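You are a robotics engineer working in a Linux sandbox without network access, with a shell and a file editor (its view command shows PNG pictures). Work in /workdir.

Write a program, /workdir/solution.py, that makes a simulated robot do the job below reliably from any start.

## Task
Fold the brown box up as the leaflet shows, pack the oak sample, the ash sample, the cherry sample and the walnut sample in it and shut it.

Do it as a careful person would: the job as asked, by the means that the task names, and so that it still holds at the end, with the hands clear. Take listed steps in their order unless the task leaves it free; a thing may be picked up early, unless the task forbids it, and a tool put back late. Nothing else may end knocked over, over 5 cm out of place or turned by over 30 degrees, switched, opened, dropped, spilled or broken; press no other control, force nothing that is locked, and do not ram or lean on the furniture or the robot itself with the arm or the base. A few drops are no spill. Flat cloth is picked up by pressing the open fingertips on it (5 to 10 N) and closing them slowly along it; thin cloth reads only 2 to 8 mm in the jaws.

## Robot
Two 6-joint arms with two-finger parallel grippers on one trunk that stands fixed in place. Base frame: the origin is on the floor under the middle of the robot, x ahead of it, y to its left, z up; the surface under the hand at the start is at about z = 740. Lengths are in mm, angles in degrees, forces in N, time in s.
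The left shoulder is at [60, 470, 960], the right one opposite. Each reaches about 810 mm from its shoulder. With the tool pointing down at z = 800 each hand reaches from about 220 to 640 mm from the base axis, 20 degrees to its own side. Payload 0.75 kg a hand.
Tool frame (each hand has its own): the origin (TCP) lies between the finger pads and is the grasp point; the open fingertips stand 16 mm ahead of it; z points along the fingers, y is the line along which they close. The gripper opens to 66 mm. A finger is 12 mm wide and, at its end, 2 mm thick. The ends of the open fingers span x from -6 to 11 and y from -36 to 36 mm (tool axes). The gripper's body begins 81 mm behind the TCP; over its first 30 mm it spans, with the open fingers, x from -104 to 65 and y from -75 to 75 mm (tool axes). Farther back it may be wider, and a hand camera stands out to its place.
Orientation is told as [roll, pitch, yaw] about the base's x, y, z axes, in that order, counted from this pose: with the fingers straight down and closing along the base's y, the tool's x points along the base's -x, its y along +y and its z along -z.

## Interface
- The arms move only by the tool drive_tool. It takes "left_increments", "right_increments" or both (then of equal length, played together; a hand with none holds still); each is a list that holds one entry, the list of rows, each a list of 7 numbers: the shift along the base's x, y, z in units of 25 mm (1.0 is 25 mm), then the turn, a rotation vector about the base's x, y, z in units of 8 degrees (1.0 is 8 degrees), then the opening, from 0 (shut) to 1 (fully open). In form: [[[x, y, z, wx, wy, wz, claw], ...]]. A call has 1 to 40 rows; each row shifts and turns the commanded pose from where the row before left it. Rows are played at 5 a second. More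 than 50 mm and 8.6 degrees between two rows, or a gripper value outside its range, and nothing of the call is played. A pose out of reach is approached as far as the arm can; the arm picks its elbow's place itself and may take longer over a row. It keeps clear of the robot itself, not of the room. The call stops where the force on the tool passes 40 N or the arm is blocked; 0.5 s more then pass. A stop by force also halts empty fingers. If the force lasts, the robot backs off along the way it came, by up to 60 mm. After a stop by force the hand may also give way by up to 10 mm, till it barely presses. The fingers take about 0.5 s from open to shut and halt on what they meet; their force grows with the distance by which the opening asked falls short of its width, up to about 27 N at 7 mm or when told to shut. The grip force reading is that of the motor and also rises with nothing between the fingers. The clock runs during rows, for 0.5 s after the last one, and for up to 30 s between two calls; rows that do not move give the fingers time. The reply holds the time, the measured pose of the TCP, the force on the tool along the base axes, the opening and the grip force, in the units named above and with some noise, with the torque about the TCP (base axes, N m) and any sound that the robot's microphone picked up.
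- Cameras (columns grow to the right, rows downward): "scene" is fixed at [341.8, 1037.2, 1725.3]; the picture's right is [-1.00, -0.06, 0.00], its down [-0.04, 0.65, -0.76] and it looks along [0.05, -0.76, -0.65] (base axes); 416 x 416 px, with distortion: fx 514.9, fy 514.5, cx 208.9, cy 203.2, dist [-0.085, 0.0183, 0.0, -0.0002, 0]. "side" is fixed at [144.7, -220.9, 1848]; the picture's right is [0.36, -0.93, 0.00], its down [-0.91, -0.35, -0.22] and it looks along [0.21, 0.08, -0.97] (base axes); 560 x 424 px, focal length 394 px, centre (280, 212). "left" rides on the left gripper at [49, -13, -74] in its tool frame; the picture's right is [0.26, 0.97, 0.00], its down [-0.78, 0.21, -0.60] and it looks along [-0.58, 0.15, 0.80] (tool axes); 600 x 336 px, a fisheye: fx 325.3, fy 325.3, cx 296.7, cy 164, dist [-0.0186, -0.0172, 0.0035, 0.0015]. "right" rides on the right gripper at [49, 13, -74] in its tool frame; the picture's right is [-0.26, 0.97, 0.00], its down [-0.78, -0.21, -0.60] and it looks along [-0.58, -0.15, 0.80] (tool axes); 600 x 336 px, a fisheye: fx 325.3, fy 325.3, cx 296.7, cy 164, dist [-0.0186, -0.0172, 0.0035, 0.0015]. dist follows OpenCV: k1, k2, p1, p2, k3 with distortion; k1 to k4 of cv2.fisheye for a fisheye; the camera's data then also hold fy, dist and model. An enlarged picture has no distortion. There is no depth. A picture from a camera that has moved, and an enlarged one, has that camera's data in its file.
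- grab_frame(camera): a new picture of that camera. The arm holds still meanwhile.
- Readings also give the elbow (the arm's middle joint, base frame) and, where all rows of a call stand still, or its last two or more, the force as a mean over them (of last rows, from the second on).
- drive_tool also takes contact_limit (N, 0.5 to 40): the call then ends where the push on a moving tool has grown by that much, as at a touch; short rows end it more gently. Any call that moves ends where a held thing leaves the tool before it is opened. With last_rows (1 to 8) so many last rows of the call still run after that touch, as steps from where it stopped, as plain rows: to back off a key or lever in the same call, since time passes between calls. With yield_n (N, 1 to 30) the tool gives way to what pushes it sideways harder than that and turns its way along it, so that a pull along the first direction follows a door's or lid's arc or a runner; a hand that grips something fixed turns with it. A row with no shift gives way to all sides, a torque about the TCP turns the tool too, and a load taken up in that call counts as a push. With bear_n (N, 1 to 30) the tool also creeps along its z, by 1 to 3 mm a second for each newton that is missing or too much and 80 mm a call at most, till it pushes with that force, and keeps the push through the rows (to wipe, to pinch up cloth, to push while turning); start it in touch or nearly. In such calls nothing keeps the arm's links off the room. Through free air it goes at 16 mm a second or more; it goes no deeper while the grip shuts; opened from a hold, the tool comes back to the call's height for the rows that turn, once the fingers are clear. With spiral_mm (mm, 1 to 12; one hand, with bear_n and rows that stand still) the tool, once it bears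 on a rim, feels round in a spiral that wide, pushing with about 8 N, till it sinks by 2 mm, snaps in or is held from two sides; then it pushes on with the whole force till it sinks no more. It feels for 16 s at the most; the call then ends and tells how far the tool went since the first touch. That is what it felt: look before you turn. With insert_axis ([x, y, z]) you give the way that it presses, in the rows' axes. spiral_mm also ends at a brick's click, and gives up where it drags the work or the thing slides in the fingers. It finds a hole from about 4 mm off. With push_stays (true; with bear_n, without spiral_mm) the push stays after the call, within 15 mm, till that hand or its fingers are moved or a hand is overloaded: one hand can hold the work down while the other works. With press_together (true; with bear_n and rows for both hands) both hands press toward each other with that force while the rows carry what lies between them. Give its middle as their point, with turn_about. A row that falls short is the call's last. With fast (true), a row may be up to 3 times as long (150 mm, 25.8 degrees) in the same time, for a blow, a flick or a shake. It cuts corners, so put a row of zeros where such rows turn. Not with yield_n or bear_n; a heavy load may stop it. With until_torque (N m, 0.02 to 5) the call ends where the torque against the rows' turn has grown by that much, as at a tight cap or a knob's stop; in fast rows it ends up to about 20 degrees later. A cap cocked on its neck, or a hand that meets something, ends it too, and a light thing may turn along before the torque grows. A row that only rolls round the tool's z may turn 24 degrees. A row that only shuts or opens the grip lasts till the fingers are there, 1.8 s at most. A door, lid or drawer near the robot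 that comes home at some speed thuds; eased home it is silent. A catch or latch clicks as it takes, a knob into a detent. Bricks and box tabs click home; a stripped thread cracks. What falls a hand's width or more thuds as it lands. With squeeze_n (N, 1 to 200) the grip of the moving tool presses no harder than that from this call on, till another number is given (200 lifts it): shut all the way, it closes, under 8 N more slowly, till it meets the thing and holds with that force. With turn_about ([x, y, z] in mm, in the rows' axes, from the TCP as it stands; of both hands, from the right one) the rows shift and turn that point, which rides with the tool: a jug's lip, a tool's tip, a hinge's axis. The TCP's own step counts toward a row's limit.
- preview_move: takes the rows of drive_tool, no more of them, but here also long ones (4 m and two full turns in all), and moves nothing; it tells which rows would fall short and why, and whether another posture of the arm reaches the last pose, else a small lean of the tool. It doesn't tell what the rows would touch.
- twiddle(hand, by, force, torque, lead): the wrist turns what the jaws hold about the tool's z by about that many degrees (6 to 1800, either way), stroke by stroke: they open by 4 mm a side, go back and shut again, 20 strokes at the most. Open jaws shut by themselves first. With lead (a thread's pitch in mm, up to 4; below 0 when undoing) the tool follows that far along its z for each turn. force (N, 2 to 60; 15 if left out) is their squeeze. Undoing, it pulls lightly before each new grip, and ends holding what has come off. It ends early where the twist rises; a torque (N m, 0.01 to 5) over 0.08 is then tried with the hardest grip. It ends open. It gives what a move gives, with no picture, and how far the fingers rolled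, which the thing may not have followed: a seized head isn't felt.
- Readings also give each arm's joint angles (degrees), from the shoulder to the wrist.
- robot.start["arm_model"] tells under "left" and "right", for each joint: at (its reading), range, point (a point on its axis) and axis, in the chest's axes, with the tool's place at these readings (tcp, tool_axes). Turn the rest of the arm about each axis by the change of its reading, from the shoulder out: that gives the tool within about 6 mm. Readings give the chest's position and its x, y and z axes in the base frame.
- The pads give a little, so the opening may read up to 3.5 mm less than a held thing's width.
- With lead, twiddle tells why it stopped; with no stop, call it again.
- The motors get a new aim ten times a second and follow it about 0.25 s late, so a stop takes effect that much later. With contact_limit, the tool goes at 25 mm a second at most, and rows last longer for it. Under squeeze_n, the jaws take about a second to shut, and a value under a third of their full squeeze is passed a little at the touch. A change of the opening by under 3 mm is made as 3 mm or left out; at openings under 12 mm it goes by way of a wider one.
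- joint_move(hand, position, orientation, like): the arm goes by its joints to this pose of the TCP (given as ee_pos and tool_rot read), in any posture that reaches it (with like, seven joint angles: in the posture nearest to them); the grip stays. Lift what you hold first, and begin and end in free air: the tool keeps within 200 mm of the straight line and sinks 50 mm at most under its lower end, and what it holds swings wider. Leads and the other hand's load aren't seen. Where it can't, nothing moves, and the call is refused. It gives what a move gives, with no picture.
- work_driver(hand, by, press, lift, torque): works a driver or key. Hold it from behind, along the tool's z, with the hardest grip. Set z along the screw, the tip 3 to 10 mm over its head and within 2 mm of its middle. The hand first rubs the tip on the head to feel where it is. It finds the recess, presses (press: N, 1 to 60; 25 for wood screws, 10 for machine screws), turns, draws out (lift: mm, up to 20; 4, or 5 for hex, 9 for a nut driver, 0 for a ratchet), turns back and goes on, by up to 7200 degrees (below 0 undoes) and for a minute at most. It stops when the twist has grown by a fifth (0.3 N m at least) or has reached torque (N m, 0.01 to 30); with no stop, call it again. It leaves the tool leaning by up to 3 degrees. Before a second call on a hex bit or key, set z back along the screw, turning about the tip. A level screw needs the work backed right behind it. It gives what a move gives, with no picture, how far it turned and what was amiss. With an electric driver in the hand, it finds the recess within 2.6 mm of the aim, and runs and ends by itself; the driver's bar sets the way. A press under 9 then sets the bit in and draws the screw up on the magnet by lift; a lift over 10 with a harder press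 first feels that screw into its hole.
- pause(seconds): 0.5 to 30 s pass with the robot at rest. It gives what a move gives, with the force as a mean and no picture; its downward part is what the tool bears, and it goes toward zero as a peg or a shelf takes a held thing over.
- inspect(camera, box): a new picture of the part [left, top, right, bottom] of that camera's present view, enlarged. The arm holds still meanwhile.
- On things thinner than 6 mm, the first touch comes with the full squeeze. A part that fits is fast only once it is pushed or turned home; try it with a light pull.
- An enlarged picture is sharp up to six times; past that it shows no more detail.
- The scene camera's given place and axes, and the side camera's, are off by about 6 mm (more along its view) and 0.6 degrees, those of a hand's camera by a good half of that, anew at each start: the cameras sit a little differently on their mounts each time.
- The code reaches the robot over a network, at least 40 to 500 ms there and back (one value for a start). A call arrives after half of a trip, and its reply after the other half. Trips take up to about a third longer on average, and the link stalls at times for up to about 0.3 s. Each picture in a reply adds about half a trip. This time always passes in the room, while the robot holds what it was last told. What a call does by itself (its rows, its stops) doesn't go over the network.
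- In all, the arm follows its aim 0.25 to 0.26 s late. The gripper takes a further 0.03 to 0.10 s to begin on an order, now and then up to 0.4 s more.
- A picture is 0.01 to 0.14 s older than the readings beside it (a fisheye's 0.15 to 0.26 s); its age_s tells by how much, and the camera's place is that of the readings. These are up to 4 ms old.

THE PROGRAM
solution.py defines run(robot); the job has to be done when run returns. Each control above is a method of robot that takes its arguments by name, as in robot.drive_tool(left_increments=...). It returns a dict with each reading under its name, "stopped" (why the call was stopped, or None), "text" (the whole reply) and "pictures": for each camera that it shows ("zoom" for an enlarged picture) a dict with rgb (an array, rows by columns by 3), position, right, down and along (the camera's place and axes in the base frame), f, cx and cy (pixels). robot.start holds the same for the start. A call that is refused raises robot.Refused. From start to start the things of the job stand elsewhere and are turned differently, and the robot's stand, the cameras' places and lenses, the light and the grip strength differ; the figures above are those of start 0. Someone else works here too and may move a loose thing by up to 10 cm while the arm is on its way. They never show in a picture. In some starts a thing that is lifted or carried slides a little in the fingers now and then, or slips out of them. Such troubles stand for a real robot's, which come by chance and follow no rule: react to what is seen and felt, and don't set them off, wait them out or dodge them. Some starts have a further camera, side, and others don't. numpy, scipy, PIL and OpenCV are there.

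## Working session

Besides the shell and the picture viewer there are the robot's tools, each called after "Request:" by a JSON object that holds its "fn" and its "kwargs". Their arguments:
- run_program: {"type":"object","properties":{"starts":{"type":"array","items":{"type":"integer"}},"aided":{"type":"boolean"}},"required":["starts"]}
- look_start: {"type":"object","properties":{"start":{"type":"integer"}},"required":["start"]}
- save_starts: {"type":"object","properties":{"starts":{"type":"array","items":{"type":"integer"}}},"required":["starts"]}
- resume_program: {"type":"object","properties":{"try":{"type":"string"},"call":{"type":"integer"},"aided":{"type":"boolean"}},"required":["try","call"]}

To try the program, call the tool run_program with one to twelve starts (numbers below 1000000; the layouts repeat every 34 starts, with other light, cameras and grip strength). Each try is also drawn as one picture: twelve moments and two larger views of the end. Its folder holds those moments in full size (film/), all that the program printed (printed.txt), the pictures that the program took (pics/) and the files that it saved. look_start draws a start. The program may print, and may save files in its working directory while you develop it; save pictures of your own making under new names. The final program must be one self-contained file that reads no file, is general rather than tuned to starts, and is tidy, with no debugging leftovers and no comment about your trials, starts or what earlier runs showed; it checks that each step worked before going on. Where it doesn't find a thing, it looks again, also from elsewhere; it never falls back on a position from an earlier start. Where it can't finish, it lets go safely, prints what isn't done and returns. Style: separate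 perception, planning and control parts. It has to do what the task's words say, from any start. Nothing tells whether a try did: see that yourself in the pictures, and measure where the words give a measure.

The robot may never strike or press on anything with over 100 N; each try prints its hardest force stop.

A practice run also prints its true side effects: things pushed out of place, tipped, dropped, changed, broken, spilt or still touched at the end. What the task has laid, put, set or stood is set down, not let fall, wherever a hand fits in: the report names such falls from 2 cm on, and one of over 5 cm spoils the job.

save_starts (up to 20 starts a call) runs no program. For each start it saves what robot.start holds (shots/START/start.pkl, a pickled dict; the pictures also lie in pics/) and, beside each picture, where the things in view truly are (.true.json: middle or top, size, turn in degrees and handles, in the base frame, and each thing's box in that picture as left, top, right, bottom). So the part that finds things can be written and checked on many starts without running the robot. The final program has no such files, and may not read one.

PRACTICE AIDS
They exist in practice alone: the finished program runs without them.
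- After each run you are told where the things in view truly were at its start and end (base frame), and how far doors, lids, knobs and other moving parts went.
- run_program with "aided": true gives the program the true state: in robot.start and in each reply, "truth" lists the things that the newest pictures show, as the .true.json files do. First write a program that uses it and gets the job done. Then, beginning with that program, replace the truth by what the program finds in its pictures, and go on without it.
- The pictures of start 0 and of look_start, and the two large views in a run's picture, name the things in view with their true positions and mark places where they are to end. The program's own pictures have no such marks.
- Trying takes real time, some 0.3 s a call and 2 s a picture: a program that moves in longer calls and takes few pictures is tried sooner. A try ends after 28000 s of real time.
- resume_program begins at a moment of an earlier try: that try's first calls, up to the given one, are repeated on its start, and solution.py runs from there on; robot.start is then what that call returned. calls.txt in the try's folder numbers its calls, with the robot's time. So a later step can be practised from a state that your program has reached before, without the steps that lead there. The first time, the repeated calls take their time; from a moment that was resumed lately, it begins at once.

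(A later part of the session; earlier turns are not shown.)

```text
truly, parts that move: brown box inner wall turns from 90 (shut) to 0 (open) degrees: 0 at the start, 0 to 0 on the way, 0 at the end; brown box left lid wing turns from 90 (shut) to 0 (open) degrees: 0 at the start, 0 to 0 on the way, 0 at the end; brown box left back ear turns from 90 (shut) to 0 (open) degrees: 0 at the start, 0 to 0 on the way, 0 at the end; brown box wall top turns from 90 (shut) to 0 (open) degrees: -0 at the start, -0 to -0 on the way, -0 at the end; brown box lid turns from 90 (shut) to 0 (open) degrees: 0 at the start, 0 to 0 on the way, 0 at the end; brown box back wall turns from 90 (shut) to 0 (open) degrees: -0 at the start, -0 to -0 on the way, -0 at the end; brown box front wall turns from 90 (shut) to 0 (open) degrees: -0 at the start, -0 to -0 on the way, -0 at the end; brown box right front ear turns from 90 (shut) to 0 (open) degrees: -0 at the start, -0 to -0 on the way, -0 at the end
Traceback (most recent call last):
  File "solution.py", line 2047, in run
    if index>first: dump(job,index)
                    ~~~~^^^^^^^^^^^
  File "solution.py", line 2032, in dump
    builtins.print('CMD',index,rig.reply['clock'],base64.b64encode(zlib.compress(pickle.dumps(s))).decode(),file=open('state.txt','a'))
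                                                                                 ~~~~~~~~~~~~^^^
AttributeError: Can't get local object 'hook.<locals>.saw'

start 674078: the program crashed; ended at 31 s after 23 calls; force stops 0; side effects: none; picture: runs/083_start674078/film.png
truly, at the start (base frame, mm): brown box middle [392.0, 13.0, 741.0], turned 17.0 degrees; oak sample middle [385.0, 514.0, 750.0], turned 37.0 degrees; brown box inside top [392.0, 15.0, 743.0], turned 17.0 degrees; ash sample middle [534.0, -277.0, 750.0], turned -180.0 degrees; cherry sample middle [556.0, 391.0, 750.0], turned -18.0 degrees; walnut sample middle [650.0, -356.0, 750.0], turned -76.0 degrees; brown box left front ear middle [320.0, -131.0, 741.0], turned to -0.0 degrees (shut 90.0, open 0.0); brown box lid middle [326.0, 232.0, 741.0], turned to 0.0 degrees (shut 90.0, open 0.0); brown box right lid wing middle [423.0, 264.0, 741.0], turned to 0.0 degrees (shut 90.0, open 0.0); brown box front wall middle [426.0, -98.0, 741.0], turned to -0.0 degrees (shut 90.0, open 0.0); brown box wall top middle [434.0, -126.0, 741.0], turned to -0.0 degrees (shut 90.0, open 0.0); brown box back wall middle [359.0, 125.0, 741.0], turned to -0.0 degrees (shut 90.0, open 0.0); brown box inner wall middle [442.0, -152.0, 741.0], turned to 0.0 degrees (shut 90.0, open 0.0); brown box left side middle [286.0, -19.0, 741.0], turned to 0.0 degrees (shut 90.0, open 0.0); brown box lid flap middle [296.0, 334.0, 741.0], turned to 0.0 degrees (shut 90.0, open 0.0); brown box left lid wing middle [228.0, 206.0, 741.0], turned to 0.0 degrees (shut 90.0, open 0.0)
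truly, at the end (base frame, mm): brown box middle [392.0, 13.0, 741.0], turned 17.0 degrees; oak sample middle [385.0, 514.0, 750.0], turned 37.0 degrees; brown box inside top [392.0, 15.0, 743.0], turned 17.0 degrees; ash sample middle [534.0, -277.0, 750.0], turned -180.0 degrees; cherry sample middle [556.0, 391.0, 750.0], turned -18.0 degrees; walnut sample middle [650.0, -356.0, 750.0], turned -76.0 degrees; brown box lid flap middle [296.0, 334.0, 741.0], turned to 0.0 degrees (shut 90.0, open 0.0); brown box right lid wing middle [423.0, 264.0, 741.0], turned to 0.0 degrees (shut 90.0, open 0.0); brown box lid middle [326.0, 232.0, 741.0], turned to 0.0 degrees (shut 90.0, open 0.0); brown box left lid wing middle [228.0, 206.0, 741.0], turned to 0.0 degrees (shut 90.0, open 0.0); brown box inner wall middle [442.0, -152.0, 741.0], turned to 0.0 degrees (shut 90.0, open 0.0); brown box left front ear middle [320.0, -131.0, 741.0], turned to -0.0 degrees (shut 90.0, open 0.0); brown box right back ear middle [466.0, 157.0, 741.0], turned to 0.0 degrees (shut 90.0, open 0.0); brown box back wall middle [359.0, 125.0, 741.0], turned to -0.0 degrees (shut 90.0, open 0.0); brown box wall top middle [434.0, -126.0, 741.0], turned to -0.0 degrees (shut 90.0, open 0.0)
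truly, parts that move: brown box left front ear turns from 90 (shut) to 0 (open) degrees: -0 at the start, -0 to -0 on the way, -0 at the end; brown box lid turns from 90 (shut) to 0 (open) degrees: 0 at the start, 0 to 0 on the way, 0 at the end; brown box right lid wing turns from 90 (shut) to 0 (open) degrees: 0 at the start, 0 to 0 on the way, 0 at the end; brown box front wall turns from 90 (shut) to 0 (open) degrees: -0 at the start, -0 to -0 on the way, -0 at the end; brown box wall top turns from 90 (shut) to 0 (open) degrees: -0 at the start, -0 to -0 on the way, -0 at the end; brown box back wall turns from 90 (shut) to 0 (open) degrees: -0 at the start, -0 to -0 on the way, -0 at the end; brown box inner wall turns from 90 (shut) to 0 (open) degrees: 0 at the start, 0 to 0 on the way, 0 at the end; brown box left side turns from 90 (shut) to 0 (open) degrees: 0 at the start, 0 to 0 on the way, 0 at the end
Traceback (most recent call last):
  File "solution.py", line 2047, in run
    if index>first: dump(job,index)
                    ~~~~^^^^^^^^^^^
  File "solution.py", line 2032, in dump
    builtins.print('CMD',index,rig.reply['clock'],base64.b64encode(zlib.compress(pickle.dumps(s))).decode(),file=open('state.txt','a'))
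                                                                                 ~~~~~~~~~~~~^^^
AttributeError: Can't get local object 'hook.<locals>.saw'

start 191755: the program crashed; ended at 27 s after 21 calls; force stops 0; side effects: none; picture: runs/083_start191755/film.png
truly, at the start (base frame, mm): brown box middle [303.0, -35.0, 741.0], turned 14.0 degrees; oak sample middle [498.0, 356.0, 750.0], turned 4.0 degrees; brown box inside top [302.0, -34.0, 743.0], turned 14.0 degrees; ash sample middle [338.0, -299.0, 750.0], turned -54.0 degrees; cherry sample middle [474.0, 227.0, 750.0], turned -148.0 degrees; walnut sample middle [429.0, -270.0, 750.0], turned -65.0 degrees; brown box right back ear middle [382.0, 105.0, 741.0], turned to 0.0 degrees (shut 90.0, open 0.0); brown box back wall middle [274.0, 78.0, 741.0], turned to -0.0 degrees (shut 90.0, open 0.0); brown box front wall middle [332.0, -149.0, 741.0], turned to -0.0 degrees (shut 90.0, open 0.0); brown box wall top middle [339.0, -176.0, 741.0], turned to -0.0 degrees (shut 90.0, open 0.0); brown box right lid wing middle [343.0, 214.0, 741.0], turned to 0.0 degrees (shut 90.0, open 0.0); brown box inner wall middle [346.0, -203.0, 741.0], turned to 0.0 degrees (shut 90.0, open 0.0); brown box lid middle [246.0, 186.0, 741.0], turned to 0.0 degrees (shut 90.0, open 0.0); brown box right side middle [411.0, -8.0, 741.0], turned to 0.0 degrees (shut 90.0, open 0.0); brown box right front ear middle [440.0, -121.0, 741.0], turned to -0.0 degrees (shut 90.0, open 0.0); brown box left front ear middle [224.0, -177.0, 741.0], turned to -0.0 degrees (shut 90.0, open 0.0)
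truly, at the end (base frame, mm): brown box middle [303.0, -35.0, 741.0], turned 14.0 degrees; oak sample middle [498.0, 356.0, 750.0], turned 4.0 degrees; brown box inside top [302.0, -34.0, 743.0], turned 14.0 degrees; ash sample middle [338.0, -299.0, 750.0], turned -54.0 degrees; cherry sample middle [474.0, 227.0, 750.0], turned -148.0 degrees; walnut sample middle [429.0, -270.0, 750.0], turned -65.0 degrees; brown box lid flap middle [219.0, 289.0, 741.0], turned to 0.0 degrees (shut 90.0, open 0.0); brown box right lid wing middle [343.0, 214.0, 741.0], turned to 0.0 degrees (shut 90.0, open 0.0); brown box inner wall middle [346.0, -203.0, 741.0], turned to 0.0 degrees (shut 90.0, open 0.0); brown box wall top middle [339.0, -176.0, 741.0], turned to -0.0 degrees (shut 90.0, open 0.0); brown box lid middle [246.0, 186.0, 741.0], turned to 0.0 degrees (shut 90.0, open 0.0); brown box left front ear middle [224.0, -177.0, 741.0], turned to -0.0 degrees (shut 90.0, open 0.0); brown box front wall middle [332.0, -149.0, 741.0], turned to -0.0 degrees (shut 90.0, open 0.0); brown box right front ear middle [440.0, -121.0, 741.0], turned to -0.0 degrees (shut 90.0, open 0.0); brown box left lid wing middle [147.0, 164.0, 741.0], turned to 0.0 degrees (shut 90.0, open 0.0); brown box right back ear middle [382.0, 105.0, 741.0], turned to 0.0 degrees (shut 90.0, open 0.0)
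truly, parts that move: brown box right back ear turns from 90 (shut) to 0 (open) degrees: 0 at the start, 0 to 0 on the way, 0 at the end; brown box back wall turns from 90 (shut) to 0 (open) degrees: -0 at the start, -0 to -0 on the way, -0 at the end; brown box front wall turns from 90 (shut) to 0 (open) degrees: -0 at the start, -0 to -0 on the way, -0 at the end; brown box wall top turns from 90 (shut) to 0 (open) degrees: -0 at the start, -0 to -0 on the way, -0 at the end; brown box right lid wing turns from 90 (shut) to 0 (open) degrees: 0 at the start, 0 to 0 on the way, 0 at the end; brown box inner wall turns from 90 (shut) to 0 (open) degrees: 0 at the start, 0 to 0 on the way, 0 at the end; brown box lid turns from 90 (shut) to 0 (open) degrees: 0 at the start, 0 to 0 on the way, 0 at the end; brown box right side turns from 90 (shut) to 0 (open) degrees: 0 at the start, 0 to 0 on the way, 0 at the end
Traceback (most recent call last):
  File "solution.py", line 2047, in run
    if index>first: dump(job,index)
                    ~~~~^^^^^^^^^^^
  File "solution.py", line 2032, in dump
    builtins.print('CMD',index,rig.reply['clock'],base64.b64encode(zlib.compress(pickle.dumps(s))).decode(),file=open('state.txt','a'))
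                                                                                 ~~~~~~~~~~~~^^^
AttributeError: Can't get local object 'hook.<locals>.saw'

start 225382: the program crashed; ended at 30 s after 21 calls; force stops 0; side effects: none; picture: runs/083_start225382/film.png
truly, at the start (base frame, mm): brown box middle [450.0, -118.0, 741.0], turned 33.0 degrees; oak sample middle [619.0, 347.0, 750.0], turned -23.0 degrees; brown box inside top [449.0, -117.0, 743.0], turned 33.0 degrees; ash sample middle [535.0, -373.0, 750.0], turned 34.0 degrees; cherry sample middle [312.0, 320.0, 750.0], turned 72.0 degrees; walnut sample middle [412.0, -495.0, 750.0], turned 19.0 degrees; brown box lid middle [326.0, 74.0, 741.0], turned to 0.0 degrees (shut 90.0, open 0.0); brown box left front ear middle [421.0, -277.0, 741.0], turned to -0.0 degrees (shut 90.0, open 0.0); brown box wall top middle [529.0, -240.0, 741.0], turned to -0.0 degrees (shut 90.0, open 0.0); brown box inner wall middle [544.0, -263.0, 741.0], turned to 0.0 degrees (shut 90.0, open 0.0); brown box right lid wing middle [410.0, 132.0, 741.0], turned to 0.0 degrees (shut 90.0, open 0.0); brown box front wall middle [514.0, -216.0, 741.0], turned to -0.0 degrees (shut 90.0, open 0.0); brown box lid flap middle [268.0, 163.0, 741.0], turned to 0.0 degrees (shut 90.0, open 0.0); brown box back wall middle [387.0, -20.0, 741.0], turned to -0.0 degrees (shut 90.0, open 0.0); brown box left lid wing middle [239.0, 21.0, 741.0], turned to 0.0 degrees (shut 90.0, open 0.0); brown box right back ear middle [481.0, 40.0, 741.0], turned to 0.0 degrees (shut 90.0, open 0.0)
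truly, at the end (base frame, mm): brown box middle [450.0, -118.0, 741.0], turned 33.0 degrees; oak sample middle [619.0, 347.0, 750.0], turned -23.0 degrees; brown box inside top [449.0, -117.0, 743.0], turned 33.0 degrees; ash sample middle [535.0, -373.0, 750.0], turned 34.0 degrees; cherry sample middle [312.0, 320.0, 750.0], turned 72.0 degrees; walnut sample middle [412.0, -495.0, 750.0], turned 19.0 degrees; brown box left front ear middle [421.0, -277.0, 741.0], turned to -0.0 degrees (shut 90.0, open 0.0); brown box inner wall middle [544.0, -263.0, 741.0], turned to 0.0 degrees (shut 90.0, open 0.0); brown box left side middle [357.0, -179.0, 741.0], turned to 0.0 degrees (shut 90.0, open 0.0); brown box wall top middle [529.0, -240.0, 741.0], turned to -0.0 degrees (shut 90.0, open 0.0); brown box front wall middle [514.0, -216.0, 741.0], turned to -0.0 degrees (shut 90.0, open 0.0); brown box lid flap middle [268.0, 163.0, 741.0], turned to 0.0 degrees (shut 90.0, open 0.0); brown box right lid wing middle [410.0, 132.0, 741.0], turned to 0.0 degrees (shut 90.0, open 0.0)
truly, parts that move: brown box lid turns from 90 (shut) to 0 (open) degrees: 0 at the start, 0 to 0 on the way, 0 at the end; brown box left front ear turns from 90 (shut) to 0 (open) degrees: -0 at the start, -0 to -0 on the way, -0 at the end; brown box wall top turns from 90 (shut) to 0 (open) degrees: -0 at the start, -0 to -0 on the way, -0 at the end; brown box inner wall turns from 90 (shut) to 0 (open) degrees: 0 at the start, 0 to 0 on the way, 0 at the end; brown box right lid wing turns from 90 (shut) to 0 (open) degrees: 0 at the start, 0 to 0 on the way, 0 at the end; brown box front wall turns from 90 (shut) to 0 (open) degrees: -0 at the start, -0 to -0 on the way, -0 at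 the end; brown box lid flap turns from 90 (shut) to 0 (open) degrees: 0 at the start, 0 to 0 on the way, 0 at the end; brown box back wall turns from 90 (shut) to 0 (open) degrees: -0 at the start, -0 to -0 on the way, -0 at the end
Traceback (most recent call last):
  File "solution.py", line 2047, in run
    if index>first: dump(job,index)
                    ~~~~^^^^^^^^^^^
  File "solution.py", line 2032, in dump
    builtins.print('CMD',index,rig.reply['clock'],base64.b64encode(zlib.compress(pickle.dumps(s))).decode(),file=open('state.txt','a'))
                                                                                 ~~~~~~~~~~~~^^^
AttributeError: Can't get local object 'hook.<locals>.saw'

start 278627: the program crashed; ended at 31 s after 23 calls; force stops 0; side effects: none; picture: runs/083_start278627/film.png
truly, at the start (base frame, mm): brown box middle [347.0, -118.0, 741.0], turned -34.0 degrees; oak sample middle [415.0, 281.0, 750.0], turned -150.0 degrees; brown box inside top [348.0, -117.0, 743.0], turned -34.0 degrees; ash sample middle [243.0, -440.0, 750.0], turned -127.0 degrees; cherry sample middle [438.0, 440.0, 750.0], turned 110.0 degrees; walnut sample middle [539.0, -360.0, 750.0], turned 47.0 degrees; brown box left lid wing middle [394.0, 130.0, 741.0], turned to 0.0 degrees (shut 90.0, open 0.0); brown box left back ear middle [320.0, 41.0, 741.0], turned to 0.0 degrees (shut 90.0, open 0.0); brown box right front ear middle [372.0, -278.0, 741.0], turned to -0.0 degrees (shut 90.0, open 0.0); brown box lid middle [476.0, 70.0, 741.0], turned to 0.0 degrees (shut 90.0, open 0.0); brown box back wall middle [413.0, -22.0, 741.0], turned to -0.0 degrees (shut 90.0, open 0.0); brown box right side middle [439.0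, -182.0, 741.0], turned to 0.0 degrees (shut 90.0, open 0.0); brown box left side middle [254.0, -55.0, 741.0], turned to 0.0 degrees (shut 90.0, open 0.0); brown box lid flap middle [536.0, 158.0, 741.0], turned to 0.0 degrees (shut 90.0, open 0.0); brown box front wall middle [280.0, -215.0, 741.0], turned to -0.0 degrees (shut 90.0, open 0.0); brown box wall top middle [264.0, -238.0, 741.0], turned to -0.0 degrees (shut 90.0, open 0.0)
truly, at the end (base frame, mm): brown box middle [347.0, -118.0, 741.0], turned -34.0 degrees; oak sample middle [415.0, 281.0, 750.0], turned -150.0 degrees; brown box inside top [348.0, -117.0, 743.0], turned -34.0 degrees; ash sample middle [243.0, -440.0, 750.0], turned -127.0 degrees; cherry sample middle [438.0, 440.0, 750.0], turned 110.0 degrees; walnut sample middle [539.0, -360.0, 750.0], turned 47.0 degrees; brown box right front ear middle [372.0, -278.0, 741.0], turned to -0.0 degrees (shut 90.0, open 0.0); brown box inner wall middle [249.0, -261.0, 741.0], turned to 0.0 degrees (shut 90.0, open 0.0); brown box wall top middle [264.0, -238.0, 741.0], turned to -0.0 degrees (shut 90.0, open 0.0); brown box front wall middle [280.0, -215.0, 741.0], turned to -0.0 degrees (shut 90.0, open 0.0); brown box right side middle [439.0, -182.0, 741.0], turned to 0.0 degrees (shut 90.0, open 0.0); brown box left lid wing middle [394.0, 130.0, 741.0], turned to 0.0 degrees (shut 90.0, open 0.0); brown box left front ear middle [188.0, -152.0, 741.0], turned to -0.0 degrees (shut 90.0, open 0.0); brown box lid flap middle [536.0, 158.0, 741.0], turned to 0.0 degrees (shut 90.0, open 0.0)
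truly, parts that move: brown box left lid wing turns from 90 (shut) to 0 (open) degrees: 0 at the start, 0 to 0 on the way, 0 at the end; brown box left back ear turns from 90 (shut) to 0 (open) degrees: 0 at the start, 0 to 0 on the way, 0 at the end; brown box right front ear turns from 90 (shut) to 0 (open) degrees: -0 at the start, -0 to -0 on the way, -0 at the end; brown box lid turns from 90 (shut) to 0 (open) degrees: 0 at the start, 0 to 0 on the way, 0 at the end; brown box back wall turns from 90 (shut) to 0 (open) degrees: -0 at the start, -0 to -0 on the way, -0 at the end; brown box right side turns from 90 (shut) to 0 (open) degrees: 0 at the start, 0 to 0 on the way, 0 at the end; brown box left side turns from 90 (shut) to 0 (open) degrees: 0 at the start, 0 to 0 on the way, 0 at the end; brown box lid flap turns from 90 (shut) to 0 (open) degrees: 0 at the start, 0 to 0 on the way, 0 at the end
Traceback (most recent call last):
  File "solution.py", line 2047, in run
    if index>first: dump(job,index)
                    ~~~~^^^^^^^^^^^
  File "solution.py", line 2032, in dump
    builtins.print('CMD',index,rig.reply['clock'],base64.b64encode(zlib.compress(pickle.dumps(s))).decode(),file=open('state.txt','a'))
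                                                                                 ~~~~~~~~~~~~^^^
AttributeError: Can't get local object 'hook.<locals>.saw'

start 284170: the program crashed; ended at 36 s after 21 calls; force stops 0; side effects: none; picture: runs/083_start284170/film.png
truly, at the start (base frame, mm): brown box middle [440.0, 14.0, 741.0], turned -170.0 degrees; oak sample middle [307.0, 247.0, 750.0], turned -8.0 degrees; brown box inside top [441.0, 12.0, 743.0], turned -170.0 degrees; ash sample middle [484.0, -466.0, 750.0], turned 29.0 degrees; cherry sample middle [496.0, 326.0, 750.0], turned -113.0 degrees; walnut sample middle [311.0, -475.0, 750.0], turned -152.0 degrees; brown box front wall middle [419.0, 129.0, 741.0], turned to -0.0 degrees (shut 90.0, open 0.0); brown box wall top middle [414.0, 157.0, 741.0], turned to -0.0 degrees (shut 90.0, open 0.0); brown box inner wall middle [409.0, 184.0, 741.0], turned to 0.0 degrees (shut 90.0, open 0.0); brown box right front ear middle [310.0, 109.0, 741.0], turned to -0.0 degrees (shut 90.0, open 0.0); brown box left front ear middle [529.0, 149.0, 741.0], turned to -0.0 degrees (shut 90.0, open 0.0); brown box right lid wing middle [382.0, -232.0, 741.0], turned to 0.0 degrees (shut 90.0, open 0.0); brown box right side middle [330.0, -6.0, 741.0], turned to 0.0 degrees (shut 90.0, open 0.0); brown box lid middle [481.0, -211.0, 741.0], turned to 0.0 degrees (shut 90.0, open 0.0); brown box right back ear middle [351.0, -121.0, 741.0], turned to 0.0 degrees (shut 90.0, open 0.0); brown box left side middle [550.0, 34.0, 741.0], turned to 0.0 degrees (shut 90.0, open 0.0)
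truly, at the end (base frame, mm): brown box middle [440.0, 14.0, 741.0], turned -170.0 degrees; oak sample middle [307.0, 247.0, 750.0], turned -8.0 degrees; brown box inside top [441.0, 12.0, 743.0], turned -170.0 degrees; ash sample middle [484.0, -466.0, 750.0], turned 29.0 degrees; cherry sample middle [496.0, 326.0, 750.0], turned -113.0 degrees; walnut sample middle [311.0, -475.0, 750.0], turned -152.0 degrees; brown box lid flap middle [500.0, -316.0, 741.0], turned to 0.0 degrees (shut 90.0, open 0.0); brown box right lid wing middle [382.0, -232.0, 741.0], turned to 0.0 degrees (shut 90.0, open 0.0); brown box inner wall middle [409.0, 184.0, 741.0], turned to 0.0 degrees (shut 90.0, open 0.0); brown box lid middle [481.0, -211.0, 741.0], turned to 0.0 degrees (shut 90.0, open 0.0); brown box wall top middle [414.0, 157.0, 741.0], turned to -0.0 degrees (shut 90.0, open 0.0); brown box front wall middle [419.0, 129.0, 741.0], turned to -0.0 degrees (shut 90.0, open 0.0); brown box right back ear middle [351.0, -121.0, 741.0], turned to 0.0 degrees (shut 90.0, open 0.0); brown box right front ear middle [310.0, 109.0, 741.0], turned to -0.0 degrees (shut 90.0, open 0.0); brown box left lid wing middle [582.0, -196.0, 741.0], turned to 0.0 degrees (shut 90.0, open 0.0); brown box left front ear middle [529.0, 149.0, 741.0], turned to -0.0 degrees (shut 90.0, open 0.0)
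truly, parts that move: brown box front wall turns from 90 (shut) to 0 (open) degrees: -0 at the start, -0 to -0 on the way, -0 at the end; brown box wall top turns from 90 (shut) to 0 (open) degrees: -0 at the start, -0 to -0 on the way, -0 at the end; brown box inner wall turns from 90 (shut) to 0 (open) degrees: 0 at the start, 0 to 0 on the way, 0 at the end; brown box right front ear turns from 90 (shut) to 0 (open) degrees: -0 at the start, -0 to -0 on the way, -0 at the end; brown box left front ear turns from 90 (shut) to 0 (open) degrees: -0 at the start, -0 to -0 on the way, -0 at the end; brown box right lid wing turns from 90 (shut) to 0 (open) degrees: 0 at the start, 0 to 0 on the way, 0 at the end; brown box right side turns from 90 (shut) to 0 (open) degrees: 0 at the start, 0 to 0 on the way, 0 at the end; brown box lid turns from 90 (shut) to 0 (open) degrees: 0 at the start, 0 to 0 on the way, 0 at the end
Traceback (most recent call last):
  File "solution.py", line 2047, in run
    if index>first: dump(job,index)
                    ~~~~^^^^^^^^^^^
  File "solution.py", line 2032, in dump
    builtins.print('CMD',index,rig.reply['clock'],base64.b64encode(zlib.compress(pickle.dumps(s))).decode(),file=open('state.txt','a'))
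                                                                                 ~~~~~~~~~~~~^^^
AttributeError: Can't get local object 'hook.<locals>.saw'

start 816509: the program crashed; ended at 33 s after 23 calls; force stops 0; side effects: none; picture: runs/083_start816509/film.png
truly, at the start (base frame, mm): brown box middle [364.0, -117.0, 741.0], turned 5.0 degrees; oak sample middle [235.0, 305.0, 750.0], turned 142.0 degrees; brown box inside top [364.0, -116.0, 743.0], turned 5.0 degrees; ash sample middle [291.0, -445.0, 750.0], turned 150.0 degrees; cherry sample middle [386.0, 359.0, 750.0], turned -78.0 degrees; walnut sample middle [497.0, -462.0, 750.0], turned -22.0 degrees; brown box lid middle [343.0, 110.0, 741.0], turned to 0.0 degrees (shut 90.0, open 0.0); brown box back wall middle [353.0, -1.0, 741.0], turned to -0.0 degrees (shut 90.0, open 0.0); brown box left lid wing middle [241.0, 104.0, 741.0], turned to 0.0 degrees (shut 90.0, open 0.0); brown box right lid wing middle [444.0, 123.0, 741.0], turned to 0.0 degrees (shut 90.0, open 0.0); brown box lid flap middle [333.0, 217.0, 741.0], turned to 0.0 degrees (shut 90.0, open 0.0); brown box left back ear middle [242.0, -12.0, 741.0], turned to 0.0 degrees (shut 90.0, open 0.0); brown box right back ear middle [464.0, 9.0, 741.0], turned to 0.0 degrees (shut 90.0, open 0.0); brown box front wall middle [375.0, -234.0, 741.0], turned to -0.0 degrees (shut 90.0, open 0.0); brown box wall top middle [377.0, -262.0, 741.0], turned to -0.0 degrees (shut 90.0, open 0.0); brown box inner wall middle [380.0, -290.0, 741.0], turned to 0.0 degrees (shut 90.0, open 0.0)
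truly, at the end (base frame, mm): brown box middle [364.0, -117.0, 741.0], turned 5.0 degrees; oak sample middle [235.0, 305.0, 750.0], turned 142.0 degrees; brown box inside top [364.0, -116.0, 743.0], turned 5.0 degrees; ash sample middle [291.0, -445.0, 750.0], turned 150.0 degrees; cherry sample middle [386.0, 359.0, 750.0], turned -78.0 degrees; walnut sample middle [497.0, -462.0, 750.0], turned -22.0 degrees; brown box inner wall middle [380.0, -290.0, 741.0], turned to 0.0 degrees (shut 90.0, open 0.0); brown box wall top middle [377.0, -262.0, 741.0], turned to -0.0 degrees (shut 90.0, open 0.0); brown box left front ear middle [264.0, -244.0, 741.0], turned to -0.0 degrees (shut 90.0, open 0.0); brown box front wall middle [375.0, -234.0, 741.0], turned to -0.0 degrees (shut 90.0, open 0.0); brown box lid flap middle [333.0, 217.0, 741.0], turned to 0.0 degrees (shut 90.0, open 0.0); brown box right front ear middle [486.0, -224.0, 741.0], turned to -0.0 degrees (shut 90.0, open 0.0); brown box left side middle [253.0, -128.0, 741.0], turned to 0.0 degrees (shut 90.0, open 0.0); brown box lid middle [343.0, 110.0, 741.0], turned to 0.0 degrees (shut 90.0, open 0.0); brown box right lid wing middle [444.0, 123.0, 741.0], turned to 0.0 degrees (shut 90.0, open 0.0)
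truly, parts that move: brown box lid turns from 90 (shut) to 0 (open) degrees: 0 at the start, 0 to 0 on the way, 0 at the end; brown box back wall turns from 90 (shut) to 0 (open) degrees: -0 at the start, -0 to -0 on the way, -0 at the end; brown box left lid wing turns from 90 (shut) to 0 (open) degrees: 0 at the start, 0 to 0 on the way, 0 at the end; brown box right lid wing turns from 90 (shut) to 0 (open) degrees: 0 at the start, 0 to 0 on the way, 0 at the end; brown box lid flap turns from 90 (shut) to 0 (open) degrees: 0 at the start, 0 to 0 on the way, 0 at the end; brown box left back ear turns from 90 (shut) to 0 (open) degrees: 0 at the start, 0 to 0 on the way, 0 at the end; brown box right back ear turns from 90 (shut) to 0 (open) degrees: 0 at the start, 0 to 0 on the way, 0 at the end; brown box front wall turns from 90 (shut) to 0 (open) degrees: -0 at the start, -0 to -0 on the way, -0 at the end
Traceback (most recent call last):
  File "solution.py", line 2047, in run
    if index>first: dump(job,index)
                    ~~~~^^^^^^^^^^^
  File "solution.py", line 2032, in dump
    builtins.print('CMD',index,rig.reply['clock'],base64.b64encode(zlib.compress(pickle.dumps(s))).decode(),file=open('state.txt','a'))
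                                                                                 ~~~~~~~~~~~~^^^
AttributeError: Can't get local object 'hook.<locals>.saw'

start 781575: the program crashed; ended at 27 s after 23 calls; force stops 0; side effects: none; picture: runs/083_start781575/film.png
truly, at the start (base frame, mm): brown box middle [338.0, -18.0, 741.0], turned 167.0 degrees; oak sample middle [486.0, 413.0, 750.0], turned 109.0 degrees; brown box inside top [337.0, -19.0, 743.0], turned 167.0 degrees; ash sample middle [461.0, -334.0, 750.0], turned -145.0 degrees; cherry sample middle [246.0, 212.0, 750.0], turned 1.0 degrees; walnut sample middle [447.0, -457.0, 750.0], turned 121.0 degrees; brown box inner wall middle [376.0, 151.0, 741.0], turned to 0.0 degrees (shut 90.0, open 0.0); brown box wall top middle [370.0, 124.0, 741.0], turned to -0.0 degrees (shut 90.0, open 0.0); brown box front wall middle [363.0, 96.0, 741.0], turned to -0.0 degrees (shut 90.0, open 0.0); brown box left front ear middle [472.0, 72.0, 741.0], turned to -0.0 degrees (shut 90.0, open 0.0); brown box right front ear middle [255.0, 122.0, 741.0], turned to -0.0 degrees (shut 90.0, open 0.0); brown box left lid wing middle [386.0, -266.0, 741.0], turned to 0.0 degrees (shut 90.0, open 0.0); brown box left back ear middle [421.0, -156.0, 741.0], turned to 0.0 degrees (shut 90.0, open 0.0); brown box left side middle [447.0, -42.0, 741.0], turned to 0.0 degrees (shut 90.0, open 0.0); brown box right side middle [229.0, 7.0, 741.0], turned to 0.0 degrees (shut 90.0, open 0.0); brown box lid middle [287.0, -240.0, 741.0], turned to 0.0 degrees (shut 90.0, open 0.0)
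truly, at the end (base frame, mm): brown box middle [338.0, -18.0, 741.0], turned 167.0 degrees; oak sample middle [486.0, 413.0, 750.0], turned 109.0 degrees; brown box inside top [337.0, -19.0, 743.0], turned 167.0 degrees; ash sample middle [461.0, -334.0, 750.0], turned -145.0 degrees; cherry sample middle [246.0, 212.0, 750.0], turned 1.0 degrees; walnut sample middle [447.0, -457.0, 750.0], turned 121.0 degrees; brown box lid flap middle [264.0, -345.0, 741.0], turned to 0.0 degrees (shut 90.0, open 0.0); brown box left lid wing middle [386.0, -266.0, 741.0], turned to 0.0 degrees (shut 90.0, open 0.0); brown box lid middle [287.0, -240.0, 741.0], turned to 0.0 degrees (shut 90.0, open 0.0); brown box right lid wing middle [188.0, -221.0, 741.0], turned to 0.0 degrees (shut 90.0, open 0.0); brown box inner wall middle [376.0, 151.0, 741.0], turned to 0.0 degrees (shut 90.0, open 0.0); brown box left back ear middle [421.0, -156.0, 741.0], turned to 0.0 degrees (shut 90.0, open 0.0); brown box back wall middle [312.0, -132.0, 741.0], turned to -0.0 degrees (shut 90.0, open 0.0); brown box wall top middle [370.0, 124.0, 741.0], turned to -0.0 degrees (shut 90.0, open 0.0); brown box right front ear middle [255.0, 122.0, 741.0], turned to -0.0 degrees (shut 90.0, open 0.0); brown box front wall middle [363.0, 96.0, 741.0], turned to -0.0 degrees (shut 90.0, open 0.0)
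truly, parts that move: brown box inner wall turns from 90 (shut) to 0 (open) degrees: 0 at the start, 0 to 0 on the way, 0 at the end; brown box wall top turns from 90 (shut) to 0 (open) degrees: -0 at the start, -0 to -0 on the way, -0 at the end; brown box front wall turns from 90 (shut) to 0 (open) degrees: -0 at the start, -0 to -0 on the way, -0 at the end; brown box left front ear turns from 90 (shut) to 0 (open) degrees: -0 at the start, -0 to -0 on the way, -0 at the end; brown box right front ear turns from 90 (shut) to 0 (open) degrees: -0 at the start, -0 to -0 on the way, -0 at the end; brown box left lid wing turns from 90 (shut) to 0 (open) degrees: 0 at the start, 0 to 0 on the way, 0 at the end; brown box left back ear turns from 90 (shut) to 0 (open) degrees: 0 at the start, 0 to 0 on the way, 0 at the end; brown box left side turns from 90 (shut) to 0 (open) degrees: 0 at the start, 0 to 0 on the way, 0 at the end
Traceback (most recent call last):
  File "solution.py", line 2047, in run
    if index>first: dump(job,index)
                    ~~~~^^^^^^^^^^^
  File "solution.py", line 2032, in dump
    builtins.print('CMD',index,rig.reply['clock'],base64.b64encode(zlib.compress(pickle.dumps(s))).decode(),file=open('state.txt','a'))
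                                                                                 ~~~~~~~~~~~~^^^
AttributeError: Can't get local object 'hook.<locals>.saw'

start 561077: the program crashed; ended at 28 s after 23 calls; force stops 0; side effects: none; picture: runs/083_start561077/film.png
truly, at the start (base frame, mm): brown box middle [366.0, -12.0, 741.0], turned -4.0 degrees; oak sample middle [249.0, 384.0, 750.0], turned 12.0 degrees; brown box inside top [366.0, -10.0, 743.0], turned -4.0 degrees; ash sample middle [355.0, -348.0, 750.0], turned 64.0 degrees; cherry sample middle [621.0, 335.0, 750.0], turned -127.0 degrees; walnut sample middle [545.0, -318.0, 750.0], turned -18.0 degrees; brown box lid middle [383.0, 216.0, 741.0], turned to 0.0 degrees (shut 90.0, open 0.0); brown box back wall middle [375.0, 105.0, 741.0], turned to -0.0 degrees (shut 90.0, open 0.0); brown box left lid wing middle [282.0, 227.0, 741.0], turned to 0.0 degrees (shut 90.0, open 0.0); brown box right lid wing middle [485.0, 212.0, 741.0], turned to 0.0 degrees (shut 90.0, open 0.0); brown box left back ear middle [263.0, 113.0, 741.0], turned to 0.0 degrees (shut 90.0, open 0.0); brown box lid flap middle [391.0, 323.0, 741.0], turned to 0.0 degrees (shut 90.0, open 0.0); brown box right back ear middle [486.0, 96.0, 741.0], turned to 0.0 degrees (shut 90.0, open 0.0); brown box left front ear middle [246.0, -121.0, 741.0], turned to -0.0 degrees (shut 90.0, open 0.0); brown box left side middle [255.0, -3.0, 741.0], turned to 0.0 degrees (shut 90.0, open 0.0); brown box right side middle [477.0, -20.0, 741.0], turned to 0.0 degrees (shut 90.0, open 0.0)
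truly, at the end (base frame, mm): brown box middle [366.0, -12.0, 741.0], turned -4.0 degrees; oak sample middle [249.0, 384.0, 750.0], turned 12.0 degrees; brown box inside top [366.0, -10.0, 743.0], turned -4.0 degrees; ash sample middle [355.0, -348.0, 750.0], turned 64.0 degrees; cherry sample middle [621.0, 335.0, 750.0], turned -127.0 degrees; walnut sample middle [545.0, -318.0, 750.0], turned -18.0 degrees; brown box lid flap middle [391.0, 323.0, 741.0], turned to 0.0 degrees (shut 90.0, open 0.0); brown box left lid wing middle [282.0, 227.0, 741.0], turned to 0.0 degrees (shut 90.0, open 0.0); brown box lid middle [383.0, 216.0, 741.0], turned to 0.0 degrees (shut 90.0, open 0.0); brown box inner wall middle [353.0, -184.0, 741.0], turned to 0.0 degrees (shut 90.0, open 0.0); brown box right lid wing middle [485.0, 212.0, 741.0], turned to 0.0 degrees (shut 90.0, open 0.0); brown box wall top middle [355.0, -156.0, 741.0], turned to -0.0 degrees (shut 90.0, open 0.0); brown box front wall middle [357.0, -128.0, 741.0], turned to -0.0 degrees (shut 90.0, open 0.0); brown box right front ear middle [468.0, -137.0, 741.0], turned to -0.0 degrees (shut 90.0, open 0.0); brown box left front ear middle [246.0, -121.0, 741.0], turned to -0.0 degrees (shut 90.0, open 0.0); brown box left back ear middle [263.0, 113.0, 741.0], turned to 0.0 degrees (shut 90.0, open 0.0)
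truly, parts that move: brown box lid turns from 90 (shut) to 0 (open) degrees: 0 at the start, 0 to 0 on the way, 0 at the end; brown box back wall turns from 90 (shut) to 0 (open) degrees: -0 at the start, -0 to -0 on the way, -0 at the end; brown box left lid wing turns from 90 (shut) to 0 (open) degrees: 0 at the start, 0 to 0 on the way, 0 at the end; brown box right lid wing turns from 90 (shut) to 0 (open) degrees: 0 at the start, 0 to 0 on the way, 0 at the end; brown box left back ear turns from 90 (shut) to 0 (open) degrees: 0 at the start, 0 to 0 on the way, 0 at the end; brown box lid flap turns from 90 (shut) to 0 (open) degrees: 0 at the start, 0 to 0 on the way, 0 at the end; brown box right back ear turns from 90 (shut) to 0 (open) degrees: 0 at the start, 0 to 0 on the way, 0 at the end; brown box left front ear turns from 90 (shut) to 0 (open) degrees: -0 at the start, -0 to -0 on the way, -0 at the end
Traceback (most recent call last):
  File "solution.py", line 2047, in run
    if index>first: dump(job,index)
                    ~~~~^^^^^^^^^^^
  File "solution.py", line 2032, in dump
    builtins.print('CMD',index,rig.reply['clock'],base64.b64encode(zlib.compress(pickle.dumps(s))).decode(),file=open('state.txt','a'))
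                                                                                 ~~~~~~~~~~~~^^^
AttributeError: Can't get local object 'hook.<locals>.saw'

start 182902: the program crashed; ended at 26 s after 23 calls; force stops 0; side effects: none; picture: runs/083_start182902/film.png
truly, at the start (base frame, mm): brown box middle [340.0, -103.0, 741.0], turned -12.0 degrees; oak sample middle [594.0, 124.0, 750.0], turned 124.0 degrees; brown box inside top [340.0, -101.0, 743.0], turned -12.0 degrees; ash sample middle [544.0, -293.0, 750.0], turned -76.0 degrees; cherry sample middle [605.0, 392.0, 750.0], turned -151.0 degrees; walnut sample middle [423.0, -435.0, 750.0], turned 93.0 degrees; brown box lid middle [386.0, 121.0, 741.0], turned to 0.0 degrees (shut 90.0, open 0.0); brown box left lid wing middle [287.0, 144.0, 741.0], turned to 0.0 degrees (shut 90.0, open 0.0); brown box back wall middle [363.0, 12.0, 741.0], turned to -0.0 degrees (shut 90.0, open 0.0); brown box left back ear middle [254.0, 33.0, 741.0], turned to 0.0 degrees (shut 90.0, open 0.0); brown box right lid wing middle [486.0, 104.0, 741.0], turned to 0.0 degrees (shut 90.0, open 0.0); brown box lid flap middle [407.0, 226.0, 741.0], turned to 0.0 degrees (shut 90.0, open 0.0); brown box front wall middle [316.0, -217.0, 741.0], turned to -0.0 degrees (shut 90.0, open 0.0); brown box right front ear middle [426.0, -240.0, 741.0], turned to -0.0 degrees (shut 90.0, open 0.0); brown box wall top middle [311.0, -245.0, 741.0], turned to -0.0 degrees (shut 90.0, open 0.0); brown box right back ear middle [472.0, -11.0, 741.0], turned to 0.0 degrees (shut 90.0, open 0.0)
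truly, at the end (base frame, mm): brown box middle [340.0, -103.0, 741.0], turned -12.0 degrees; oak sample middle [594.0, 124.0, 750.0], turned 124.0 degrees; brown box inside top [340.0, -101.0, 743.0], turned -12.0 degrees; ash sample middle [544.0, -293.0, 750.0], turned -76.0 degrees; cherry sample middle [605.0, 392.0, 750.0], turned -151.0 degrees; walnut sample middle [423.0, -435.0, 750.0], turned 93.0 degrees; brown box inner wall middle [305.0, -272.0, 741.0], turned to 0.0 degrees (shut 90.0, open 0.0); brown box wall top middle [311.0, -245.0, 741.0], turned to -0.0 degrees (shut 90.0, open 0.0); brown box right front ear middle [426.0, -240.0, 741.0], turned to -0.0 degrees (shut 90.0, open 0.0); brown box front wall middle [316.0, -217.0, 741.0], turned to -0.0 degrees (shut 90.0, open 0.0); brown box lid flap middle [407.0, 226.0, 741.0], turned to 0.0 degrees (shut 90.0, open 0.0); brown box left front ear middle [207.0, -196.0, 741.0], turned to -0.0 degrees (shut 90.0, open 0.0); brown box left lid wing middle [287.0, 144.0, 741.0], turned to 0.0 degrees (shut 90.0, open 0.0); brown box lid middle [386.0, 121.0, 741.0], turned to 0.0 degrees (shut 90.0, open 0.0); brown box right side middle [449.0, -125.0, 741.0], turned to 0.0 degrees (shut 90.0, open 0.0)
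truly, parts that move: brown box lid turns from 90 (shut) to 0 (open) degrees: 0 at the start, 0 to 0 on the way, 0 at the end; brown box left lid wing turns from 90 (shut) to 0 (open) degrees: 0 at the start, 0 to 0 on the way, 0 at the end; brown box back wall turns from 90 (shut) to 0 (open) degrees: -0 at the start, -0 to -0 on the way, -0 at the end; brown box left back ear turns from 90 (shut) to 0 (open) degrees: 0 at the start, 0 to 0 on the way, 0 at the end; brown box right lid wing turns from 90 (shut) to 0 (open) degrees: 0 at the start, 0 to 0 on the way, 0 at the end; brown box lid flap turns from 90 (shut) to 0 (open) degrees: 0 at the start, 0 to 0 on the way, 0 at the end; brown box front wall turns from 90 (shut) to 0 (open) degrees: -0 at the start, -0 to -0 on the way, -0 at the end; brown box right front ear turns from 90 (shut) to 0 (open) degrees: -0 at the start, -0 to -0 on the way, -0 at the end
Traceback (most recent call last):
  File "solution.py", line 2047, in run
    if index>first: dump(job,index)
                    ~~~~^^^^^^^^^^^
  File "solution.py", line 2032, in dump
    builtins.print('CMD',index,rig.reply['clock'],base64.b64encode(zlib.compress(pickle.dumps(s))).decode(),file=open('state.txt','a'))
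                                                                                 ~~~~~~~~~~~~^^^
AttributeError: Can't get local object 'hook.<locals>.saw'
```

```bash
cd /workdir && cat exp/mk2.py && cat exp/dry2.py | head -80
```

```text
"""mk2.py [last] [RUN START[,START] INDEX]: dev build; with RUN: to be resumed before step INDEX"""
import sys,glob,os
state={}; last=int(sys.argv[1]) if len(sys.argv)>1 else 99
if len(sys.argv)>2:
  for st in sys.argv[3].split(','):
    d=glob.glob(f'/workdir/runs/{int(sys.argv[2]):03d}_start{st}')[0]
    L=[l for l in open(d+'/state.txt') if l.split()[1]==sys.argv[4]][-1].split()
    t=float(L[2]); state[t]=L[3]
    calls=[l.split() for l in open(d+'/calls.txt')]
    c=min((c for c in calls if c[0].isdigit()),key=lambda c:abs(float(c[1])-t+0.1))
    print('resume',d.split('/')[-1],c[:2],t)
SRC=''.join(open(f).read() for f in sorted(glob.glob('/workdir/src/*.py')))
for a,b in (("        if np.median(np.abs(fit.fun[:-6])) > 0.4","        self.quality = (clear.sum(), len(clear), np.median(np.abs(fit.fun[:-6])) * 1.4, np.linalg.norm(x))\n"),("        return [shape for shape, score in zip","        self.scores = scores\n")):
    assert SRC.count(a)==1; SRC=SRC.replace(a,b+a)
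open('/workdir/solution.py','w').write(SRC+f'STATE={state!r}\nLAST={last}\n'+open('/workdir/exp/lib2.py').read()+(open(os.environ['EXTRA']).read() if 'EXTRA' in os.environ else ''))
"""kinematic dry run of the whole job: dry2.py layouts steps"""
import sys,signal
exec(open('/workdir/exp/dev.py').read())
from scipy.spatial import cKDTree
signal.alarm(550)
src=open('/workdir/exp/dry.py').read(); exec(src[src.index('def _box'):src.index('M={}')])
M={}
def _m(k,v): M[k]=min(M.get(k,1e9),float(v))
LIM=dict(pitch=18,range=5,elbow=16,body=8,hull=15,leaf=-10,gap=35); LIM['-step']=-14
def _tag():
    f=sys._getframe(2); names=[]
    while f:
        n=f.f_code.co_name
        if n not in ('move','travel','play','<listcomp>','shift','look_at') and 'self' in f.f_locals: names.append(n)
        f=f.f_back
    return '<'.join(names[:2])
def _play(self,ways,rest=1,**o):
    if not ways: return
    count=max(len(a) for a in ways.values())+rest; tag=_tag(); self.clicks=2
    for i in range(count):
        for arm,aims in ways.items():
            before=arm.order.copy(); arm.rows([aims[min(i,len(aims)-1)]]); arm.joints=arm.goal
            arm.width=44.5 if (tag=='grip<take' or arm.width==44.5) and arm.opening==0 else max(arm.opening,55*(o.get('squeeze_n')==10 or 'nip' in tag))
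            h=arm.hand[0]
            for q in (arm.goal,arm.order):
                _m(h+'pitch',q[4]); _m(h+'range',np.minimum(q-JOINT_RANGE[:,0],JOINT_RANGE[:,1]-q).min()); _m(h+'elbow',q[2]-11.3)
                P=arm_chain(arm.hand,q)[0]@BODY; low=P[P[:,2]<890]
                if len(low): _m(h+'body',low[:,0].min()-177)
                if q is arm.goal:
                    _m(h+'hull',P[:,2].min()-TABLE_Z); P=P[np.abs(P[:,1])<300]
                    if len(P): _m(h+'leaf',590-(P[:,0]-0.45*(P[:,2]-740)).max())
            _m(h+'-step',-np.abs(arm.order-before).max())
        if (i%3==0 or i==count-1) and np.linalg.norm(np.subtract(*[a.tool.p for a in self.arms.values()]))<400:
            A,B=(np.vstack(cloud(a.hand,a.goal,a.width)) for a in self.arms.values())
            _m('gap',cKDTree(A).query(B,distance_upper_bound=150)[0].min())
    CLOCK[0]+=count*.2+.9
    bad={k:round(v) for k,v in M.items() if v<LIM[k if k=='gap' else k[1:]]}
    if bad: print('   ',tag,bad)
    M.clear()
Rig.play=_play; Rig.settle=lambda *a,**k:None; Arm.anchor=lambda *s:None
class Fake:
    Refused=KeyError
    def pause(s,**k): return s.start
def rng(a): return [i for p in a.split(',') for i in range(int(p.split('-')[0]),int(p.split('-')[-1])+1)]
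_absorb=Survey.absorb
def _see_sample(self,name):
    guess=self.samples[name]; arm=self.arm_at(guess.p)
    self.rig.travel({arm:sample_view(arm.hand,guess)}); return arm
Scout.see_sample=_see_sample
samples_in_box=lambda *a:[None]*4
Survey.missing=lambda s,v:0; Survey.crease_angle=Survey.ear_angle=lambda s,*a:100
Survey.fitting=lambda s,v,sh:[sh[0]] if sh is FRONT_SHAPES else [dict(back=35,lid=0) if 'BENT' not in os.environ or job.scout.samples else dict(back=52,lid=54)] if s.angles.get('lid',0)<1 else [sh[-1]]
for s in rng(sys.argv[1]):
    r=Fake(); r.start=pickle.load(open(f'/workdir/shots/{s}/start.pkl','rb')); CLOCK=[0]
    job=Job(r); rig=job.rig; J={h:a.joints for h,a in rig.arms.items()}; V={n:View(p,n,J.get(n)) for n,p in r.start['pictures'].items()}
    Rig.look=lambda self,c: V[c]
    n=[0]
    def _a(self,v,*a):
        n[0]+=1; return _absorb(self,v) if n[0]<=4 else True
    Survey.absorb=_a
    steps=job.steps(); scout=job.scout; print('layout',s)
    try:
        for i in rng(sys.argv[2]):
            before=dict(scout.samples); steps[i][1]()
            if len(sys.argv)>3 and i in rng(sys.argv[3]): print('  recover after',i); rig.let_go(); rig.survey.state[36:]+=(-60,50,10); job.recover(); scout.overview()
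            if i==0: scout.fixed&=(np.abs(Chart.GROUND[...,1])>640)|(Chart.GROUND[...,0]<230)|((Chart.GROUND[...,0]>600)&(np.abs(Chart.GROUND[...,1])<260))
            if i==1: print('   moved',[(n,before[n].p[:2].round(),p.p[:2].round()) for n,p in scout.samples.items() if p is not before[n]])
    except Trouble as e: print('   TROUBLE',i,e)
    print('   time',round(CLOCK[0]))
```

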